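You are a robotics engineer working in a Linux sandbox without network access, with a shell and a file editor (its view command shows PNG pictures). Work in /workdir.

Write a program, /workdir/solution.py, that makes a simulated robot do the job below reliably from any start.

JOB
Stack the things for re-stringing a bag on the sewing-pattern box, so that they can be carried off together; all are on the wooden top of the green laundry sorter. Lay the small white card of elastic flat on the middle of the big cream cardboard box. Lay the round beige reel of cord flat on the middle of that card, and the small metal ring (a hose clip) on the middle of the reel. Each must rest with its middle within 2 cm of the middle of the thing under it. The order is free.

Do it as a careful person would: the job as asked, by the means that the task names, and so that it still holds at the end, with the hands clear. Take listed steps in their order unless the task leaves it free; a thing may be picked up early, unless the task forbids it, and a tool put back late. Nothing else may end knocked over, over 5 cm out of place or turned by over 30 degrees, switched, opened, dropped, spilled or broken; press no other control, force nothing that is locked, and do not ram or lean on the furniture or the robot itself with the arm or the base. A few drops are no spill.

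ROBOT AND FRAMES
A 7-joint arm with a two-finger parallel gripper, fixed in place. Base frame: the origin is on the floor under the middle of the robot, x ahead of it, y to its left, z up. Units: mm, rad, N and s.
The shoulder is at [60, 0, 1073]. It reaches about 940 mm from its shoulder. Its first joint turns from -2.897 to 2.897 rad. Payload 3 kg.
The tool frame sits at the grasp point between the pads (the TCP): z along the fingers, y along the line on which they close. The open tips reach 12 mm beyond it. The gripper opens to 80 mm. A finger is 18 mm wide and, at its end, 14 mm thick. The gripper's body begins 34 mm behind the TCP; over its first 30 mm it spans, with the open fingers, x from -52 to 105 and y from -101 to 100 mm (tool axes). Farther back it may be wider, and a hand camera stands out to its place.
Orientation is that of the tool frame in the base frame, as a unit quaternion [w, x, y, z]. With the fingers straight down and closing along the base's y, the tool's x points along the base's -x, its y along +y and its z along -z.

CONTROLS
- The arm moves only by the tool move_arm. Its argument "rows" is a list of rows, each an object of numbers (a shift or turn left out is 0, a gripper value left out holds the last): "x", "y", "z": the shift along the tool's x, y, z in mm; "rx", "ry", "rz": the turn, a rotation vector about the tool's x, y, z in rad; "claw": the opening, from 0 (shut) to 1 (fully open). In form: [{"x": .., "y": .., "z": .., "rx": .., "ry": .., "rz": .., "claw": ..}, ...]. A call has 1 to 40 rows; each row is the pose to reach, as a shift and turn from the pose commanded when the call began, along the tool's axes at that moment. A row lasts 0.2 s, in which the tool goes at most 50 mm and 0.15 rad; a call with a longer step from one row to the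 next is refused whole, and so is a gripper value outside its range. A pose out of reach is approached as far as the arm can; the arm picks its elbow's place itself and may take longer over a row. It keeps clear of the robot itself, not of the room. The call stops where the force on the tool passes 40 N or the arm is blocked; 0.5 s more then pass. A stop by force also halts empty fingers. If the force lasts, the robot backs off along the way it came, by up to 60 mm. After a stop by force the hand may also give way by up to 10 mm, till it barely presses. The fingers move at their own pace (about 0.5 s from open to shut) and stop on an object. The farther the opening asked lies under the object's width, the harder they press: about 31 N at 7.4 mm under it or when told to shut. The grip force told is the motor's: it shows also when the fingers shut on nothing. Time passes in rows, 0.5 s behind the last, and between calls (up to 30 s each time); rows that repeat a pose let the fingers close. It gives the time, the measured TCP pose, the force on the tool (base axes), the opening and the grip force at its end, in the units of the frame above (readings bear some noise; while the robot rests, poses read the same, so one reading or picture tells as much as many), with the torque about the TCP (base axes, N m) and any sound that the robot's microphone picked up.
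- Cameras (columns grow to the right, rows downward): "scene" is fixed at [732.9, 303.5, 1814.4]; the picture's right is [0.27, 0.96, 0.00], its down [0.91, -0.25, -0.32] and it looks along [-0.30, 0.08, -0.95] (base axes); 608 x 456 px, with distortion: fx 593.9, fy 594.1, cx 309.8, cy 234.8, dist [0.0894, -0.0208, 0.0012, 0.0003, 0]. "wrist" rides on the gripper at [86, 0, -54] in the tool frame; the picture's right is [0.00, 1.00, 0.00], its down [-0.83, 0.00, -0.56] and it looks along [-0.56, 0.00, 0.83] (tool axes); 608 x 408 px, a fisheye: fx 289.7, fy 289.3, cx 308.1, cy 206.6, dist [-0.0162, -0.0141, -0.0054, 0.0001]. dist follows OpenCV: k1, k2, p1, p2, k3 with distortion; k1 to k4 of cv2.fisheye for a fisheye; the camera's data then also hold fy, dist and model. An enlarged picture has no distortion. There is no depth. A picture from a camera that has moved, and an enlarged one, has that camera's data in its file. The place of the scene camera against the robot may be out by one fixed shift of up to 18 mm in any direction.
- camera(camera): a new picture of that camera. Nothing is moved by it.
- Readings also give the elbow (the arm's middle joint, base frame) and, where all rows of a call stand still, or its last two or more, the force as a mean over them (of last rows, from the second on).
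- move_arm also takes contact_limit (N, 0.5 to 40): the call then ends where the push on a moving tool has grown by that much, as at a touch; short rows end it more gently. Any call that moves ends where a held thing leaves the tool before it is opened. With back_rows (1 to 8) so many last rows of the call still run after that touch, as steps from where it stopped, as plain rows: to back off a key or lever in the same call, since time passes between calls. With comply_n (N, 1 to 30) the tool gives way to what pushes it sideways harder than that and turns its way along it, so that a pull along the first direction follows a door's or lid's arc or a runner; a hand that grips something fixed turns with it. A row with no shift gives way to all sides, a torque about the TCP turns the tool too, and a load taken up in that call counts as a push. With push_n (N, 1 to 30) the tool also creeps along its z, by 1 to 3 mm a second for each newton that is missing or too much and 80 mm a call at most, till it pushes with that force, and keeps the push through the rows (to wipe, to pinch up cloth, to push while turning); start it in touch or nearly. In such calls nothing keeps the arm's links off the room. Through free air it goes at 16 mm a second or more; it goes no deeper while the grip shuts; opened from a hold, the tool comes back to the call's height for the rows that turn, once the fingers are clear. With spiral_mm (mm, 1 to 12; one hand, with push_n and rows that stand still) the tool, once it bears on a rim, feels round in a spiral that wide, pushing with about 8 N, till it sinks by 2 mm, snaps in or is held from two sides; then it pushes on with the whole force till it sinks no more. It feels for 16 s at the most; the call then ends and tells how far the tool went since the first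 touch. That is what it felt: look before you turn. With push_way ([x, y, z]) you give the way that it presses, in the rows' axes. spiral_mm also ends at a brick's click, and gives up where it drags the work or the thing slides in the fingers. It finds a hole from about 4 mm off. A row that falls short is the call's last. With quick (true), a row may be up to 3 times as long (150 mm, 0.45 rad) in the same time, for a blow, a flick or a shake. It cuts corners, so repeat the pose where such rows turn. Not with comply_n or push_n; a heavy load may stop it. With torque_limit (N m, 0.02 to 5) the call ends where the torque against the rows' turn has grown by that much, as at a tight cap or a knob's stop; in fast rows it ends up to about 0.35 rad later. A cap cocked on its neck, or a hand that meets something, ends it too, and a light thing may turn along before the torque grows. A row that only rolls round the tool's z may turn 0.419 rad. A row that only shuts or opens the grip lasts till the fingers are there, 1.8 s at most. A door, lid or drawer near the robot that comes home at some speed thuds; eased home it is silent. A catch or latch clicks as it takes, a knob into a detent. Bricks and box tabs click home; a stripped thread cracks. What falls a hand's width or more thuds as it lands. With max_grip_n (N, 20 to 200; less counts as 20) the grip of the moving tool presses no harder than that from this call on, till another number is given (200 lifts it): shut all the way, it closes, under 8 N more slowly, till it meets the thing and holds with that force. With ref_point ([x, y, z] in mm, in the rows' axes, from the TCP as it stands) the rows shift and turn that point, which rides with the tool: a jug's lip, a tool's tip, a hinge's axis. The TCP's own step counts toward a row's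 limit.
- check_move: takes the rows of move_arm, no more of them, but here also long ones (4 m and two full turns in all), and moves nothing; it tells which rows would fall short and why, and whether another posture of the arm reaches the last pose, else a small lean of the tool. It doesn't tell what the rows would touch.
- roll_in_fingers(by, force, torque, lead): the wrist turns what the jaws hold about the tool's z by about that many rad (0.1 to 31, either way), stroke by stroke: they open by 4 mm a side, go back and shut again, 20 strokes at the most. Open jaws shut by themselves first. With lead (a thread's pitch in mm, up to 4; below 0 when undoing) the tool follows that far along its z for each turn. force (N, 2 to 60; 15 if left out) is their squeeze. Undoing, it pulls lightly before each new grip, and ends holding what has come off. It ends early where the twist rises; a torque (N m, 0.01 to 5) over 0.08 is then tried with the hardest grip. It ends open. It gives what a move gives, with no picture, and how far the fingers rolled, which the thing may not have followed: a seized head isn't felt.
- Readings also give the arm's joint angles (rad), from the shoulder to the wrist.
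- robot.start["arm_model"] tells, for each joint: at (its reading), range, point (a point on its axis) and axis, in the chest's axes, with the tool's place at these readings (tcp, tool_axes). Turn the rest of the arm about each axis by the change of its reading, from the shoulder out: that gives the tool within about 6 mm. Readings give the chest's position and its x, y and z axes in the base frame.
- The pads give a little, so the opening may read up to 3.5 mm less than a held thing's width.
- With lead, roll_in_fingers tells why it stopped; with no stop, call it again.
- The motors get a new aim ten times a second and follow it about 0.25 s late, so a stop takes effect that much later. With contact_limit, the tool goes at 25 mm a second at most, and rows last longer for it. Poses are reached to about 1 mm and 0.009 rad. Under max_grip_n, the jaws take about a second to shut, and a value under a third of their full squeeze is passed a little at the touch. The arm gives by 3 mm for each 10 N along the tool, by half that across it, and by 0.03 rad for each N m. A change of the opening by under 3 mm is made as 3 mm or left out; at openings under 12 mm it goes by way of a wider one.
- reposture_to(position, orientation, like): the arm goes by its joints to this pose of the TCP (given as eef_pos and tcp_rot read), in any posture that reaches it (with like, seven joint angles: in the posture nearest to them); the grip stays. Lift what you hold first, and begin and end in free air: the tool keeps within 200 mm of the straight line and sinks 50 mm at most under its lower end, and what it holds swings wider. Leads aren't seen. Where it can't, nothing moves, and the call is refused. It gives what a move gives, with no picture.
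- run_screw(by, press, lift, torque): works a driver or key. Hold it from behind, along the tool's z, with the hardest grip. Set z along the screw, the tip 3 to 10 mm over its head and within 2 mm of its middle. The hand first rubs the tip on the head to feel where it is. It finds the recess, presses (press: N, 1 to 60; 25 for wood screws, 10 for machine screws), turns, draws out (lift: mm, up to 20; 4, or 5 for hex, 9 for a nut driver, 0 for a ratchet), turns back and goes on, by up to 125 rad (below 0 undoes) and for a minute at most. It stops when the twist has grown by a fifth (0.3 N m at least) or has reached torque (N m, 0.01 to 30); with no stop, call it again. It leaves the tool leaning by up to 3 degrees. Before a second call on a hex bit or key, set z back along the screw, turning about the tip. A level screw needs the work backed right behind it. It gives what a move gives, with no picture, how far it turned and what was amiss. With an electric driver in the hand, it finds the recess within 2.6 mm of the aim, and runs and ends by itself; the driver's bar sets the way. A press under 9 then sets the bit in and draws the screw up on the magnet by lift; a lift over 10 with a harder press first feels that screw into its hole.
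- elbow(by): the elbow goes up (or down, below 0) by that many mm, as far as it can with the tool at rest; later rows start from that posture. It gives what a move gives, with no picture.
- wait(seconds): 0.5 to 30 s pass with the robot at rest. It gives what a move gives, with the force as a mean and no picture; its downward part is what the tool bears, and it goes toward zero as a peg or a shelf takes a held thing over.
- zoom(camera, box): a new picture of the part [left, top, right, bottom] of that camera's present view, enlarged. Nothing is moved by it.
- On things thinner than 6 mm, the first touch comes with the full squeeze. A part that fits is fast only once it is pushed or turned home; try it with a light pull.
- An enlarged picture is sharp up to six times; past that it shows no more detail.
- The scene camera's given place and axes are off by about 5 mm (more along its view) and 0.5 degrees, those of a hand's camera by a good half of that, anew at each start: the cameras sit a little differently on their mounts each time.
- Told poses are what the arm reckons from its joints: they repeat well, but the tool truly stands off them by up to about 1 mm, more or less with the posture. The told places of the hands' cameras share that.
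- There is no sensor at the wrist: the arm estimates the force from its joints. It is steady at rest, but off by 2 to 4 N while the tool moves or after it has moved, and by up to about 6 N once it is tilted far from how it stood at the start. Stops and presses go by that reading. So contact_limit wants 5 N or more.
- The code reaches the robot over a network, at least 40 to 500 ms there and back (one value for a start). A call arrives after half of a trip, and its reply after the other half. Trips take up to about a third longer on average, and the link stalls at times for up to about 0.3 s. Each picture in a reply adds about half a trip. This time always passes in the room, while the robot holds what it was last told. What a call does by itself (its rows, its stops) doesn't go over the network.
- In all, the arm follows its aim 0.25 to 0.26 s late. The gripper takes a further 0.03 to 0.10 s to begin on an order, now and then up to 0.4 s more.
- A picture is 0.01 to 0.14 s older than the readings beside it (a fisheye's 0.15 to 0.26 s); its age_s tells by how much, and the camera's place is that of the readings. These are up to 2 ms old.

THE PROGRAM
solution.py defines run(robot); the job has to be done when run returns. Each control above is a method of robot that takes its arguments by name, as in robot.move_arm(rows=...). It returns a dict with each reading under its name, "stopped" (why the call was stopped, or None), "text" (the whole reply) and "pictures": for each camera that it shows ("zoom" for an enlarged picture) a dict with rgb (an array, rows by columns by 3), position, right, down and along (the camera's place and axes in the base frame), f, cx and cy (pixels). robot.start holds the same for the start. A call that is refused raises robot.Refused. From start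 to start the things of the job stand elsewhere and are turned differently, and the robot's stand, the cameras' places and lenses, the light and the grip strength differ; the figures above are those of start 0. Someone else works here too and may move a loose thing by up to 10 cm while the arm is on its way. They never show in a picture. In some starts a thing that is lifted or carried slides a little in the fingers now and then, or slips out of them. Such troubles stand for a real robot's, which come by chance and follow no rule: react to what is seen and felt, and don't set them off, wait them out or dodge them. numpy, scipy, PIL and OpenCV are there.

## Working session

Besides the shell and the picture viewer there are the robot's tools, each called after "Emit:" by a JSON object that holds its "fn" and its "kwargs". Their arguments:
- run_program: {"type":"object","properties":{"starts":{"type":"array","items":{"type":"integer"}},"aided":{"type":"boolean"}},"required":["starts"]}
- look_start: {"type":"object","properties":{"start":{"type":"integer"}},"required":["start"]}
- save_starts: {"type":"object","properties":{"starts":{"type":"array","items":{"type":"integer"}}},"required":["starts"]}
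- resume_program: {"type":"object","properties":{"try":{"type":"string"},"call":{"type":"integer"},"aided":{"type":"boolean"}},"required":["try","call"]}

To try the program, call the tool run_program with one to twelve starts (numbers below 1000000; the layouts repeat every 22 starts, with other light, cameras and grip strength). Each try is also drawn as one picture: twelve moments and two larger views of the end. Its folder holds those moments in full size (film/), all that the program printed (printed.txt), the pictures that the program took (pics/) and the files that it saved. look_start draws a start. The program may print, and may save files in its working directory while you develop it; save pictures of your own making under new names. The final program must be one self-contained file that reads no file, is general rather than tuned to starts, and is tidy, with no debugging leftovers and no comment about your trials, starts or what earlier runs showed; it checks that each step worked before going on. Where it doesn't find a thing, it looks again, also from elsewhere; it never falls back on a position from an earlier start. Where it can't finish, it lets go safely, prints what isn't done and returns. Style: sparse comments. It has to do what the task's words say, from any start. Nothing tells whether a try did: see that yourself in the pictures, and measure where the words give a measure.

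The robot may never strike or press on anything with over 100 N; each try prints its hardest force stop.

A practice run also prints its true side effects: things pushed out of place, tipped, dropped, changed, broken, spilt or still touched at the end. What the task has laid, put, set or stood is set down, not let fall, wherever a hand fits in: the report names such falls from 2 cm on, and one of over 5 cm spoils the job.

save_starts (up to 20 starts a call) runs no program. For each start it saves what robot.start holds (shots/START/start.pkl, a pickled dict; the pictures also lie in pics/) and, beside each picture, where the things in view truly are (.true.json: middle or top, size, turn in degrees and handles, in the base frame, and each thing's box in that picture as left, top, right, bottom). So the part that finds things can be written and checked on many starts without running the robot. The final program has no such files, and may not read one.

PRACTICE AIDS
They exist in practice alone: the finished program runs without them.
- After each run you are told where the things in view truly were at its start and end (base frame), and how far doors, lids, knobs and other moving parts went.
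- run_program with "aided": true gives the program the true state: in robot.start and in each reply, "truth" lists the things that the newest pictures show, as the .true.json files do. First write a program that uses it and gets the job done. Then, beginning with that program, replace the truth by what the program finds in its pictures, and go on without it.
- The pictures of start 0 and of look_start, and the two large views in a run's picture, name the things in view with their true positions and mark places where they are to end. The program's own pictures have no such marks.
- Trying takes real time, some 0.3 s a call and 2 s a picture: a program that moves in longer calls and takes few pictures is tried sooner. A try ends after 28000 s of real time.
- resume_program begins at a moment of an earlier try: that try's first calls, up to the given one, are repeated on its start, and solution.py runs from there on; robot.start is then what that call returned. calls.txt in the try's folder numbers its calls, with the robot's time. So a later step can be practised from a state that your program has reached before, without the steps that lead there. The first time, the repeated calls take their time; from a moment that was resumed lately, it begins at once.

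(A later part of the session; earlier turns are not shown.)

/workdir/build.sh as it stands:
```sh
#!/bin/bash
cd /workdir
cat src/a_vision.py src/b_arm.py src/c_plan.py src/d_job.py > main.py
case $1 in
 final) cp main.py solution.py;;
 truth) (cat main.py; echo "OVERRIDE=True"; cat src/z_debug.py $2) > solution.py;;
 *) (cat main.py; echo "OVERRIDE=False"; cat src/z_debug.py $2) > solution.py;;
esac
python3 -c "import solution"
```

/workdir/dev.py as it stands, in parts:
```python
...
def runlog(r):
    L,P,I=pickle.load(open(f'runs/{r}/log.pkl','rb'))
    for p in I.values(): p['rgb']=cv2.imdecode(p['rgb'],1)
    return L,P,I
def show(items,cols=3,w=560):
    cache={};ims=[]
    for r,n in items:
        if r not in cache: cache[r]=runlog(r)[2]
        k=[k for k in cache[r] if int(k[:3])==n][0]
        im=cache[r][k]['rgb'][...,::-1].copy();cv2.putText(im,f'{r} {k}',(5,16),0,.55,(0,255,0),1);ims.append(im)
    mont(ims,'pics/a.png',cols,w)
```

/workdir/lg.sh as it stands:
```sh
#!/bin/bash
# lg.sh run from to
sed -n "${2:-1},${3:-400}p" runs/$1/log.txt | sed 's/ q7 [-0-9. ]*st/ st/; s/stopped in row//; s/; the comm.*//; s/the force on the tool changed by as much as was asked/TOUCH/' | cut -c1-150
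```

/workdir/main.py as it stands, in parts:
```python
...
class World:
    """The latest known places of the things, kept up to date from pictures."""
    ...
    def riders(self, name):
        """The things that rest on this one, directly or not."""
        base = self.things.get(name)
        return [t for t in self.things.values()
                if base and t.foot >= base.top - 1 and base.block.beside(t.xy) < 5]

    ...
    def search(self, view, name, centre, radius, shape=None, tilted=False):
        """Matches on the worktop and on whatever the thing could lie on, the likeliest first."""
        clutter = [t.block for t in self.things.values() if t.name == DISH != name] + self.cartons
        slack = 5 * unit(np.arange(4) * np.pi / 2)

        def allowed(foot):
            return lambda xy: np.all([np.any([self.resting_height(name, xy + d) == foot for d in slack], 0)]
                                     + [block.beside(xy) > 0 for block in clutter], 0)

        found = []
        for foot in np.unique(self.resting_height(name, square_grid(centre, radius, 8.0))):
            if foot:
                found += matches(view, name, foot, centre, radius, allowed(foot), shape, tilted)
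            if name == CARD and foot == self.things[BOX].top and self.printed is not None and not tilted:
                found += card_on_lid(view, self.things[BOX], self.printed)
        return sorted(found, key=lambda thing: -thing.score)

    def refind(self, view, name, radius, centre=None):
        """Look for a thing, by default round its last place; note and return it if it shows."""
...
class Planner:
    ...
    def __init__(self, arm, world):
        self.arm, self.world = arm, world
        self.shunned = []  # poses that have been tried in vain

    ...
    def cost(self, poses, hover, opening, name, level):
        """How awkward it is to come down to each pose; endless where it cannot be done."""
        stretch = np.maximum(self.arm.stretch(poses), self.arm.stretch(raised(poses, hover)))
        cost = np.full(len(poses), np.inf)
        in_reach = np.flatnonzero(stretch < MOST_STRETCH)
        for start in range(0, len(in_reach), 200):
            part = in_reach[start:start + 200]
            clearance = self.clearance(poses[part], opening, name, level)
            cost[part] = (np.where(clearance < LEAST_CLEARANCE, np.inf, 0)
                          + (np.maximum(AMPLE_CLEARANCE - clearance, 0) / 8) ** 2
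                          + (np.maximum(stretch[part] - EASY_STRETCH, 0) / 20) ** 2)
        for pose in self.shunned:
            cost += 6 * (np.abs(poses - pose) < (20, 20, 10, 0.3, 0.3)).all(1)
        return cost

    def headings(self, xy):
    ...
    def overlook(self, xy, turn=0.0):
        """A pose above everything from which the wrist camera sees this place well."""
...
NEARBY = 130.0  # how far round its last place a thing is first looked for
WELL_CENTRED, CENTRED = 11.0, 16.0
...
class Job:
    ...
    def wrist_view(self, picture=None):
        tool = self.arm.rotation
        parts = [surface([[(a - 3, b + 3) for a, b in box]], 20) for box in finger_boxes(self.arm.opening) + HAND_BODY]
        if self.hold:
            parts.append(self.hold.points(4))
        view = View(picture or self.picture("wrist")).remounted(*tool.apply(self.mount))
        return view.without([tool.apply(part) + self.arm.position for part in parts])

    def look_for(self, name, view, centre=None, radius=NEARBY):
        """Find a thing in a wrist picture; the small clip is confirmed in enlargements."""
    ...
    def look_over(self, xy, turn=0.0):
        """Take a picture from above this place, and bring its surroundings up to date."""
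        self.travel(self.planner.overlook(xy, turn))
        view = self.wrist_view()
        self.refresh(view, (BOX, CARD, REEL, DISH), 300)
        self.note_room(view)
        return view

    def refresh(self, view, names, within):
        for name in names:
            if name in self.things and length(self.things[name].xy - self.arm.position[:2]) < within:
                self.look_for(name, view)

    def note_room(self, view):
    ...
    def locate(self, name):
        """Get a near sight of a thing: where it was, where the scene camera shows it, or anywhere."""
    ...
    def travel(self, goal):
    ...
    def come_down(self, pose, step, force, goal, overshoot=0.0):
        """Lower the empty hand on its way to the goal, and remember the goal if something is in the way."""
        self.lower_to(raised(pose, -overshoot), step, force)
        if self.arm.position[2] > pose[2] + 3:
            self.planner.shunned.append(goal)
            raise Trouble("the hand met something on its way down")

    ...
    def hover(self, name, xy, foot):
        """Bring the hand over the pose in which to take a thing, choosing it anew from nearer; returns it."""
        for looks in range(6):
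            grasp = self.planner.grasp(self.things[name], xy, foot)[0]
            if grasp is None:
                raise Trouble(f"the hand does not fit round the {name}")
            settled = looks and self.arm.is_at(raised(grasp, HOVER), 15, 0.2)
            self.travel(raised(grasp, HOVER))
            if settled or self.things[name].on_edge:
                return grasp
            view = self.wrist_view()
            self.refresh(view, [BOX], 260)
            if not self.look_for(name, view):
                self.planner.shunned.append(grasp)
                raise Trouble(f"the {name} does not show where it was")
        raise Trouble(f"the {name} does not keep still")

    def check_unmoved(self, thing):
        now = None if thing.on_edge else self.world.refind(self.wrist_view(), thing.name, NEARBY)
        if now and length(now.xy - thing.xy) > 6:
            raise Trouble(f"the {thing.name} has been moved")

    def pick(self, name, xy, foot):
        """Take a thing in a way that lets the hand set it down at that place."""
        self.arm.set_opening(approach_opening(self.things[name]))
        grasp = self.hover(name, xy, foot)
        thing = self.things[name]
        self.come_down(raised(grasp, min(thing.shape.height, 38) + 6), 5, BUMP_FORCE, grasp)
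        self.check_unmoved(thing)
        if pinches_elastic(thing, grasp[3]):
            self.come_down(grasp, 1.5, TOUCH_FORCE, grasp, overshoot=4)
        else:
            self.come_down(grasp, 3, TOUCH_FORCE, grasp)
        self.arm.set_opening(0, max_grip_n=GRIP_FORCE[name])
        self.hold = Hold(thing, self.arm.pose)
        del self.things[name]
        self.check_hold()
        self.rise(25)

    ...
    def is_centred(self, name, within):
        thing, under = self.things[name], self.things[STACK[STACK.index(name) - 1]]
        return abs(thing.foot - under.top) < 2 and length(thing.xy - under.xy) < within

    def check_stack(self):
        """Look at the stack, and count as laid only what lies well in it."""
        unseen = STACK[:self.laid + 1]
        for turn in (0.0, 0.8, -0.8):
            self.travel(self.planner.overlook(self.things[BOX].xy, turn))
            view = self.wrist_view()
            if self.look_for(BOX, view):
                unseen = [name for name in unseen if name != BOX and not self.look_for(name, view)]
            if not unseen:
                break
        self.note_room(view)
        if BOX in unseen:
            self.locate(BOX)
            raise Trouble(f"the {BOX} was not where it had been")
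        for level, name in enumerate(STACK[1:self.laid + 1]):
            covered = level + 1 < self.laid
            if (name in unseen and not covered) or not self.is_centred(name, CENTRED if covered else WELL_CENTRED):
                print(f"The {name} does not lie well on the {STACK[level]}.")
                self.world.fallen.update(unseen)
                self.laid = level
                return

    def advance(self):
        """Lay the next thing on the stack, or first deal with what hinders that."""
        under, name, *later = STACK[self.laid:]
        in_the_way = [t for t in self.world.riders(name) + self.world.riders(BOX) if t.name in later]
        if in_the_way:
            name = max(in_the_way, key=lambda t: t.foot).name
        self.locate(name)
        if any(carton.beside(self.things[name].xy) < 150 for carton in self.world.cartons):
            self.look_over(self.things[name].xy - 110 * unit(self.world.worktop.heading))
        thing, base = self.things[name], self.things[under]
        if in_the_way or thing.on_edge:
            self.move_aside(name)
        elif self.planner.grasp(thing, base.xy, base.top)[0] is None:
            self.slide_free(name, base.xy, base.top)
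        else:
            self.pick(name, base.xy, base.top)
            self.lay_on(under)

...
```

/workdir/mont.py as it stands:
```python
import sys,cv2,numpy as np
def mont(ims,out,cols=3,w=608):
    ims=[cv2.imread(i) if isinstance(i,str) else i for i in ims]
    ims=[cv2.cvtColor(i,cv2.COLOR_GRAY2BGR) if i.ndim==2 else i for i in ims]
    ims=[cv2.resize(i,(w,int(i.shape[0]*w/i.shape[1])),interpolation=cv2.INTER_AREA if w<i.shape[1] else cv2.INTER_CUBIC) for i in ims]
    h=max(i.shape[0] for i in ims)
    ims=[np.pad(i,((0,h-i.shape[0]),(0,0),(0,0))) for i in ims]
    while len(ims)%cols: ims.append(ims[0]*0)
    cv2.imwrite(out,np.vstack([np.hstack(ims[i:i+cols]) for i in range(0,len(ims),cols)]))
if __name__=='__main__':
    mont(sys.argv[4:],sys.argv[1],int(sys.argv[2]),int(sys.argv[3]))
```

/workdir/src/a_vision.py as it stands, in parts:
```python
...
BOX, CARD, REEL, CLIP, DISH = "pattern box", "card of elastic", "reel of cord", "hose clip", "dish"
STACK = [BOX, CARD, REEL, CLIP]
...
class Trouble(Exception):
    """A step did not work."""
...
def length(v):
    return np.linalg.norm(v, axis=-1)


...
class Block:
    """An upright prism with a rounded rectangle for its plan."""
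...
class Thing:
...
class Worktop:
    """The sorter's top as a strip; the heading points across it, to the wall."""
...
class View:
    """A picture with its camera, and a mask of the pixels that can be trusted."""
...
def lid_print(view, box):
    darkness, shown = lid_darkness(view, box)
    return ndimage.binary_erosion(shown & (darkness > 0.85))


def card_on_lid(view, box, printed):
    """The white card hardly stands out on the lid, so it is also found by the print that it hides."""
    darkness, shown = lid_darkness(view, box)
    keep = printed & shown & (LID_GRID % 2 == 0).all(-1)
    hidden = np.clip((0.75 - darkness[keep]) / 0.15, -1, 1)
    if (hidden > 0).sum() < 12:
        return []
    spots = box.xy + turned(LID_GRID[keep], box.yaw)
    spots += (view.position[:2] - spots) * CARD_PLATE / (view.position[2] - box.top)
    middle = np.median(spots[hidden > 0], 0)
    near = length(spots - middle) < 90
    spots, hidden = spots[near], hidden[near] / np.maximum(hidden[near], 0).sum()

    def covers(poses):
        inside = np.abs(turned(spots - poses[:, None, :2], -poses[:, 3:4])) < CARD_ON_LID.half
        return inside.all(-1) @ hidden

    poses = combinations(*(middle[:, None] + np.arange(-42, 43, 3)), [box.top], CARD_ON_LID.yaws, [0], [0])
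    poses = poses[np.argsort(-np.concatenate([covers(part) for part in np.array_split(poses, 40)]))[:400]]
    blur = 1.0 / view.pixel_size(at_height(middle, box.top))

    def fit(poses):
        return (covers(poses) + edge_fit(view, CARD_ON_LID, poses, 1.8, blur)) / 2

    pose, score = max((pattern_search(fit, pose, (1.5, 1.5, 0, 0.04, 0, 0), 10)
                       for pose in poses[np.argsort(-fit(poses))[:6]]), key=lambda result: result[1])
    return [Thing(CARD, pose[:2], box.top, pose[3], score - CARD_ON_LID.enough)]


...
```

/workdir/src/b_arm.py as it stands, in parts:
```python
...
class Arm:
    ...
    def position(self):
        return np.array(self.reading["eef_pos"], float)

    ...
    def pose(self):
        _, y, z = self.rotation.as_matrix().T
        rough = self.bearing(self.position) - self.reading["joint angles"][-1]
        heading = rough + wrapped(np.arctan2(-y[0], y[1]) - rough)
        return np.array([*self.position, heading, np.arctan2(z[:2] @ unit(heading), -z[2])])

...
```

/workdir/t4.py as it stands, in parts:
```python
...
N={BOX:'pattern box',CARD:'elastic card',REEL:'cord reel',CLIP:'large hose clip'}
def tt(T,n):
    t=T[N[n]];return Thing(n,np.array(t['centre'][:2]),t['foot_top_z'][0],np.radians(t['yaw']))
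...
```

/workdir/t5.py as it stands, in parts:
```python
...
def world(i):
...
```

```bash
cd /workdir && ./lg.sh 012_start7 20 56 | grep -v "   top\|reel\|dish" | sed 's/ F \[.*\] op/ op/'; grep "see.*reel\|truth moved" runs/012_start9/log.txt | cut -c1-110 | sed -n 3,14p
```

```text
 9 t24.6 mv4 [397.  504.1 961.6  45.3   4.6] op 75.0 0.0 st 510.0  
   see 010_wrist patt NOT FOUND
   see 010_wrist card [397.  504.4] foot 868 score 0.21 ERR [-1.  -0.6] dz 0 dyaw 0
   truth moved elastic card [398.0, 505.0, 873.0] [364.0, 580.0, 873.0] 44.0 0
 11 t29.1 mv13 [397.  504.4 902.   45.3   5.1] op 75.0 0.1 st 501.0  
   see 012_wrist card [360.2 579.5] foot 868 score 0.18 ERR [-3.8 -0.5] dz 0 dyaw 1
Trying again: the card of elastic has been moved.
 13 t31.5 mv5 [396.6 504.4 942.4  45.3   5.4] op 75.0 0.1 st 504.0  
 14 t33.2 mv5 [ 361.   579.5 1072.9   62.4   -0.3] op 75.0 0.0 st 603.0  
   see 015_wrist patt [513.  630.3] foot 868 score 0.20 ERR [-3.  -0.7] dz 0 dyaw 1
   see 015_wrist card [361.9 578.4] foot 868 score 0.21 ERR [-2.1 -1.6] dz 0 dyaw 0
   see 015_wrist card [361.8 578.4] foot 868 score 0.21 ERR [-2.2 -1.6] dz 0 dyaw 0
 16 t37.3 mv3 [ 360.9  579.6 1072.9   62.3   -0.3] op 75.0 0.1 st 603.0  
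 17 t43.5 mv25 [361.9 579.  962.8 224.8 -15.3] op 75.0 0.1 st 521.0  
   see 018_wrist patt [515.7 630.9] foot 868 score 0.23 ERR [-0.3 -0.1] dz 0 dyaw 1
   see 018_wrist card [363.2 578.4] foot 868 score 0.22 ERR [-0.8 -1.6] dz 0 dyaw 0
 19 t48.2 mv13 [363.1 578.5 903.1 224.2 -14.8] op 75.0 0.1 st 518.0  
   see 020_wrist card [434.  623.4] foot 938 score 0.17 ERR [70.  43.4] dz 70 dyaw 12
Trying again: the card of elastic has been moved.
 21 t50.7 mv5 [363.  578.7 943.2 224.3 -14.8] op 75.0 0.1 st 520.0  
 22 t52.4 mv5 [ 363.   577.7 1072.6  224.2  -14.9] op 75.0 0.0 st 547.0  
 23 t55.9 mv14 [ 400.6  601.8 1073.   138.3   -7.1] op 75.0 0.0 st 644.0  
 24 t59.1 mv13 [ 433.3  623.7 1073.2   58.9   -0.1] op 75.0 0.0 st 672.0  
   see 025_wrist patt [513.4 630.7] foot 868 score 0.22 ERR [-2.6 -0.3] dz 0 dyaw 1
   see 025_wrist card [361.8 577.7] foot 868 score 0.21 ERR [-2.2 -2.3] dz 0 dyaw 1
   see 025_wrist card [361.6 577.7] foot 868 score 0.21 ERR [-2.4 -2.3] dz 0 dyaw 0
 26 t63.1 mv3 [ 433.3  623.7 1073.2   59.    -0.1] op 75.0 0.0 st 672.0  
 27 t67.1 mv14 [ 396.1  599.7 1015.8  145.2   -8. ] op 75.0 0.1 st 621.0  
 28 t70.3 mv13 [361.6 577.4 962.7 224.5 -15.2] op 75.0 0.0 st 520.0  
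   see 029_wrist patt [516.6 630. ] foot 868 score 0.23 ERR [ 0.6 -1. ] dz 0 dyaw 0
   see 029_wrist card [363.1 578.4] foot 868 score 0.22 ERR [-0.9 -1.6] dz 0 dyaw 0
   see 030_wrist reel [415.4 790. ] foot 868 score 0.37 ERR [-1.6 -3. ] dz 0 dyaw 0
   see 033_wrist reel [414.9 791.2] foot 868 score 0.37 ERR [-2.1 -1.8] dz 0 dyaw 0
   see 035_wrist reel [415.5 791.1] foot 868 score 0.19 ERR [-1.5 -1.9] dz 0 dyaw 0
   see 052_wrist reel [375.9 521.2] foot 948 score 0.31 ERR [-0.1 -1.8] dz 0 dyaw 0
   see 054_wrist reel [368.4 526. ] foot 938 score 0.21 ERR [-7.6  3. ] dz -10 dyaw 0
   see 067_wrist reel NOT FOUND
   see 069_wrist reel [375.7 520.8] foot 948 score 0.32 ERR [-0.3 -2.2] dz 0 dyaw 0
   see 069_wrist reel [375.7 520.8] foot 948 score 0.32 ERR [-0.3 -2.2] dz 0 dyaw 0
   see 079_wrist reel [375.6 521.3] foot 948 score 0.31 ERR [-0.4 -1.7] dz 0 dyaw 0
   see 081_wrist reel [373.6 522.5] foot 948 score 0.35 ERR [-2.4 -0.5] dz 0 dyaw 0
   see 084_wrist reel [374.1 522.6] foot 948 score 0.33 ERR [-1.9 -0.4] dz 0 dyaw 0
   see 096_wrist reel [378.  522.1] foot 948 score 0.33 ERR [ 2.  -0.9] dz 0 dyaw 0
```

```bash
cd /workdir && n=$(grep -n "052_wrist" runs/012_start9/log.txt | head -1 | cut -d: -f1); ./lg.sh 012_start9 $n $((n+42)) | grep -v "   top\|dish" | sed 's/ F \[.*\] op/ op/'; python3 -c "
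from dev import *
show([('012_start9',54),('012_start7',20)],2,608)"
```

```text
   see 052_wrist patt [373.2 521. ] foot 868 score 0.22 ERR [-0.8 -1. ] dz 0 dyaw 0
   see 052_wrist card [376.4 521.6] foot 938 score 0.19 ERR [ 1.4 -1.4] dz 0 dyaw 1
   see 052_wrist reel [375.9 521.2] foot 948 score 0.31 ERR [-0.1 -1.8] dz 0 dyaw 0
 53 t126.6 mv5 [ 528.4  524.  1072.8   48.    -0.1] op 80.0 0.0 st 649.0  
   see 054_wrist patt [373.  522.4] foot 868 score 0.16 ERR [-1.   0.4] dz 0 dyaw 1
   see 054_wrist card [313.7 572.8] foot 938 score 0.03 ERR [-61.3  49.8] dz 0 dyaw -87
   see 054_wrist reel [368.4 526. ] foot 938 score 0.21 ERR [-7.6  3. ] dz -10 dyaw 0
   see 055_zoom hose [601.8 600.9] foot 868 score 0.35 ERR [-1.2 -1.1] dz 0 dyaw 3
 56 t131.5 mv3 [ 528.3  524.2 1073.    48.    -0. ] op 48.0 0.0 st 649.0  
 57 t135.7 mv15 [602.5 600.6 959.7  54.6  30. ] op 48.0 0.0 st 631.0  
   see 058_wrist patt NOT FOUND
   see 059_zoom hose [602.  600.1] foot 868 score 0.34 ERR [-1.  -1.9] dz 0 dyaw -1
 60 t141.0 mv14 [602.8 600.3 899.6  55.1  30. ] op 48.0 0.0 st 632.0  
   see 061_wrist hose [602.3 600.4] foot 868 score 0.00 ERR [-0.7 -1.6] dz 0 dyaw 3
 62 t143.8 mv7 [601.3 599.9 884.2  55.1  30. ] op 48.0 0.0 st 632.0  
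 63 t145.5 mv3 [601.4 599.9 884.3  55.1  30. ] op 26.5 26.5 st 632.0  
 64 t147.1 mv4 [601.2 600.  909.4  55.1  30. ] op 26.5 25.5 st 630.0  
 65 t150.0 mv10 [ 601.8  599.9 1009.3   55.1   30.1] op 26.5 25.9 st 633.0  
 66 t152.8 mv10 [ 368.1  526.5 1008.4   54.9   30.1] op 26.5 26.2 st 437.0  
   held true-model [ 1.8 -0.7] -0.1 tilt 1
   see 067_wrist patt [372.3 522.4] foot 868 score 0.16 ERR [-1.7  0.4] dz 0 dyaw 0
   see 067_wrist reel NOT FOUND
 68 t156.1 mv6 [ 371.8  522.1 1073.3   58.9    0.1] op 26.5 25.5 st 560.0  
   held true-model [-4.1 -0.1] -9.0 tilt 30
   see 069_wrist patt [372.7 520.1] foot 868 score 0.10 ERR [-1.3 -1.9] dz 0 dyaw 0
   see 069_wrist card [394.3 538.4] foot 938 score 0.04 ERR [19.3 15.4] dz 0 dyaw 3
   see 069_wrist reel [375.7 520.8] foot 948 score 0.32 ERR [-0.3 -2.2] dz 0 dyaw 0
   see 069_wrist patt [373.  520.7] foot 868 score 0.22 ERR [-1.  -1.3] dz 0 dyaw 0
   see 069_wrist reel [375.7 520.8] foot 948 score 0.32 ERR [-0.3 -2.2] dz 0 dyaw 0
Trying again: the reel of cord has been moved.
 70 t162.1 mv3 [ 371.6  522.  1093.    58.9    0.1] op 26.5 25.7 st 567.0  
 71 t166.2 mv16 [ 475.6  470.5 1003.9   61.9   15.4] op 26.5 25.9 st 501.0  
 72 t170.0 mv15 [571.2 421.7 918.7  65.4  30.1] op 26.5 25.7 st 505.0  
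 73 t171.6 mv3 [571.  421.6 900.8  64.9  29.9] op 26.5 26.4 st 505.0  
 74 t175.3 mv17 [571.4 421.5 884.4  64.8  30. ] op 26.5 26.4 st 507.0  15: TOUCH
 75 t176.9 mv3 [571.4 421.5 884.3  64.8  30. ] op 48.4 0.1 st 507.0  
 76 t178.6 mv4 [571.  421.6 919.1  64.8  29.9] op 48.4 0.1 st 504.0  
 77 t180.5 mv5 [571.3 421.7 958.8  65.   30.1] op 48.4 0.0 st 503.0  
 78 t183.0 mv8 [ 372.6  521.4 1072.    58.8   -0. ] op 48.4 0.0 st 559.0  
```

View /workdir/pics/a.png

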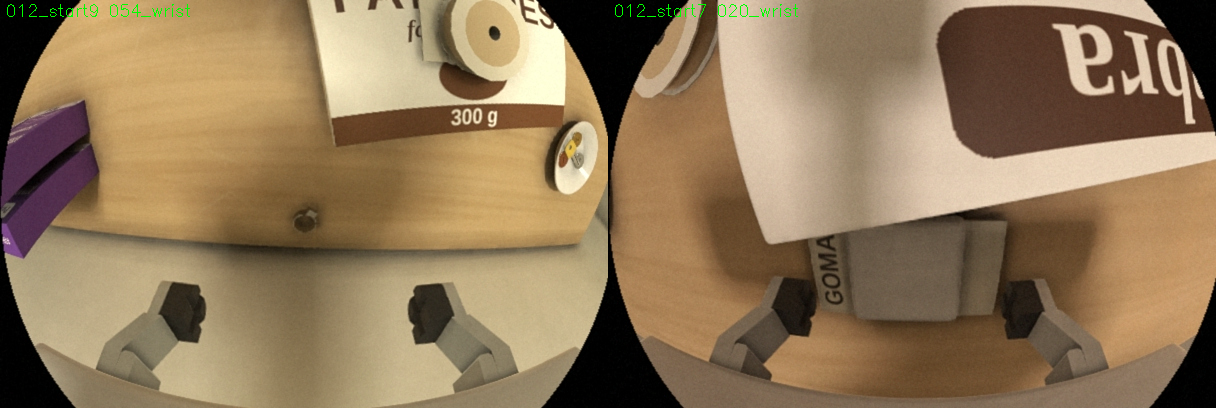

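```bash
cd /workdir && cat > ed.py <<'E'
class F:
    def __init__(s,n): s.p=[f for f in __import__('glob').glob(f'/workdir/src/{n}*.py')][0]; s.s=open(s.p).read()
    def rep(s,a,b):
        assert s.s.count(a)==1,(s.s.count(a),a)
        s.s=s.s.replace(a,b); open(s.p,'w').write(s.s)
    def span(s,a,b,new):
        i=s.s.index(a);j=s.s.index(b,i)
        s.s=s.s[:i]+new+s.s[j:]; open(s.p,'w').write(s.s)
E
python3 - <<'E'
from ed import F
f=F('a_')
f.rep('''    if (hidden > 0).sum() < 12:
''','''    if (hidden > 0).sum() < 12 or view.position[2] < box.top + 60:
''')
f.rep("hidden[near] / np.maximum(hidden[near], 0).sum()","hidden[near] / max(np.maximum(hidden[near], 0).sum(), 50)")
f=F('c_')
f.rep('''            if foot:
''','''            if 0 < foot < view.position[2] - 30:
''')
f.rep('''        for pose in self.shunned:
            cost += 6 * (np.abs(poses - pose) < (20, 20, 10, 0.3, 0.3)).all(1)
        return cost
''','''        return cost + 4 * np.minimum(self.failures(poses), 2)

    def failures(self, poses):
        return sum((np.abs(poses - pose) < (20, 20, 10, 0.3, 0.3)).all(-1) for pose in self.failed)
''')
f.rep("self.shunned = []","self.failed = []")
f=F('d_')
f.rep('''            if not self.look_for(name, view):
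                self.planner.shunned.append(grasp)
                raise Trouble(f"the {name} does not show where it was")
''','''            if not self.look_for(name, view):
                self.doubt(grasp, f"the {name} does not show where it was")
''')
f.span('    def check_unmoved','    def pick(','''    def check_unmoved(self, thing, goal):
        now = None if thing.on_edge else self.world.refind(self.wrist_view(), thing.name, NEARBY)
        if now and length(now.xy - thing.xy) > 6:
            self.doubt(goal, f"the {thing.name} has been moved")

    def doubt(self, goal, reason):
        """Break off to look again from above, unless that has already led back to the same pose."""
        if not self.planner.failures(goal):
            self.planner.failed.append(goal)
            raise Trouble(reason)

''')
f.rep("planner.shunned","planner.failed")
f.rep('''BUMP_FORCE, grasp)
        self.check_unmoved(thing)''','''BUMP_FORCE, grasp)
        self.check_unmoved(thing, grasp)''')
f.rep("self.check_unmoved(thing)","self.check_unmoved(thing, start)")
f.rep("self.refresh(view, (BOX, CARD, REEL, DISH), 300)","self.refresh(view, [BOX, DISH] + STACK[self.laid + 1:-1], 300)")
f.span('    def check_stack','    def advance','''    def check_stack(self):
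        """Look at the stack, and count as laid only what lies well in it."""
        unseen = [name for name in STACK[:self.laid + 1] if name != CARD or self.laid == 1]  # the reel hides it
        for turn in (0.0, 0.8, -0.8):
            self.travel(self.planner.overlook(self.things[BOX].xy, turn))
            view = self.wrist_view()
            if self.look_for(BOX, view):
                unseen = [name for name in unseen if name != BOX and not self.look_for(name, view)]
            if not unseen:
                break
        self.note_room(view)
        if BOX in unseen:
            self.locate(BOX)
            raise Trouble(f"the {BOX} was not where it had been")
        for level, name in enumerate(STACK[1:self.laid + 1]):
            if name in unseen or not self.is_centred(name, CENTRED if level + 1 < self.laid else WELL_CENTRED):
                self.world.fallen.update(unseen)
                self.laid = level
                raise Trouble(f"the {name} does not lie well on the {STACK[level]}")

''')
E
./build.sh dev; cat > replay.py <<'E'
import os
os.environ['OMP_NUM_THREADS']='1';os.environ['OPENBLAS_NUM_THREADS']='1'
from t4 import *
from multiprocessing import Pool
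cv2.setNumThreads(1)
def vw(I,l):
    v=View(I[l['file']]);v.position,v.axes=l['position'],l['axes'];v.open=np.unpackbits(l['open'])[:v.open.size].reshape(v.open.shape);return v
def wd(l,pr):
    W=World();W.worktop=Worktop(**l['worktop']);W.things.update({k:Thing(**t) for k,t in l['things'].items()});W.cartons=[Block(**b) for b in l['cartons']];W.printed=pr;W.fallen=set(l.get('fallen',()));return W
def one(r):
    L,P,I=runlog(r);pr=None;out=[]
    for l in L:
        n=l['name']
        if n==DISH or (pr is not None and n[:4] not in sys.argv[1]): continue
        v=vw(I,l);W=wd(l,pr)
        if os.environ.get('FALLEN'): W.fallen={CARD,REEL,CLIP}
        f=W.refind(v,n,l['radius'],l['centre'])
        if pr is None and n==BOX and f: pr=lid_print(v,f)
        if N[n] not in l['truth'] or n[:4] not in sys.argv[1]: continue
        t=tt(l['truth'],n);far=v.position[2]>1500
        if n==CARD and W.riders(CARD): continue
        if f and (length(f.xy-t.xy)>(30 if far else 7) or abs(f.foot-t.foot)>3): out.append(('FALSE',r,l['file'],n[:4],(f.xy-t.xy).round(),round(f.foot-t.foot),round(f.score,2)))
        elif f: out.append(('ok',n[:4]+('T' if t.foot<870 else 'S'),f.score))
        elif length(t.xy-v.position[:2])<140 and 'zoom' not in l['file']: out.append(('MISS',r,l['file'],n[:4],'cam h',round(v.position[2]-t.top)))
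    return out
if __name__=='__main__':
    R=sum(Pool(2).map(one,[os.path.basename(p) for g in sys.argv[2:] for p in sorted(glob.glob('runs/'+g))]),[])
    for k in('FALSE','MISS'):
        x=[x for x in R if x[0]==k];print(k,len(x))
        for y in x[:14]: print(' ',*y[1:])
    for k in sorted({x[1] for x in R if x[0]=='ok'}):
        s=np.sort([x[2] for x in R if x[0]=='ok' and x[1]==k]);print(k,len(s),s[:4],np.median(s).round(2))
E
time python3 replay.py card '007*' '008_start[349]' '012*'
```

```text
FALSE 26
  008_start3 113_wrist card [18. 63.] 0 0.01
  008_start9 014_wrist card [-9. -2.] 0 0.2
  008_start9 103_wrist card [-62.  48.] 0 0.01
  008_start9 121_wrist card [-62.  48.] 0 0.01
  008_start9 131_wrist card [-62.  48.] 0 0.0
  012_start7 020_wrist card [70. 43.] 70 0.17
  012_start7 031_wrist card [69. 44.] 70 0.17
  012_start7 042_wrist card [70. 44.] 70 0.17
  012_start7 054_wrist card [70. 43.] 70 0.17
  012_start7 065_wrist card [70. 44.] 70 0.17
  012_start7 076_wrist card [70. 43.] 70 0.17
  012_start7 087_wrist card [70. 43.] 70 0.17
  012_start7 098_wrist card [70. 43.] 70 0.17
  012_start7 109_wrist card [70. 44.] 70 0.17
MISS 12
  007_start0 042_wrist card cam h 183
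  008_start9 044_wrist card cam h 55
  008_start9 048_wrist card cam h 55
  008_start9 052_wrist card cam h 55
  008_start9 056_wrist card cam h 54
  008_start9 060_wrist card cam h 55
  008_start9 064_wrist card cam h 56
  012_start5 015_wrist card cam h 47
  012_start6 044_wrist card cam h 41
  012_start9 041_wrist card cam h 54
  012_start9 045_wrist card cam h 55
  012_start9 048_wrist card cam h 19
cardS 40 [0.08 0.11 0.14 0.18] 0.21
cardT 126 [0.11 0.16 0.17 0.17] 0.21
real	2m47.670s
user	5m6.362s
sys	0m8.477s
```

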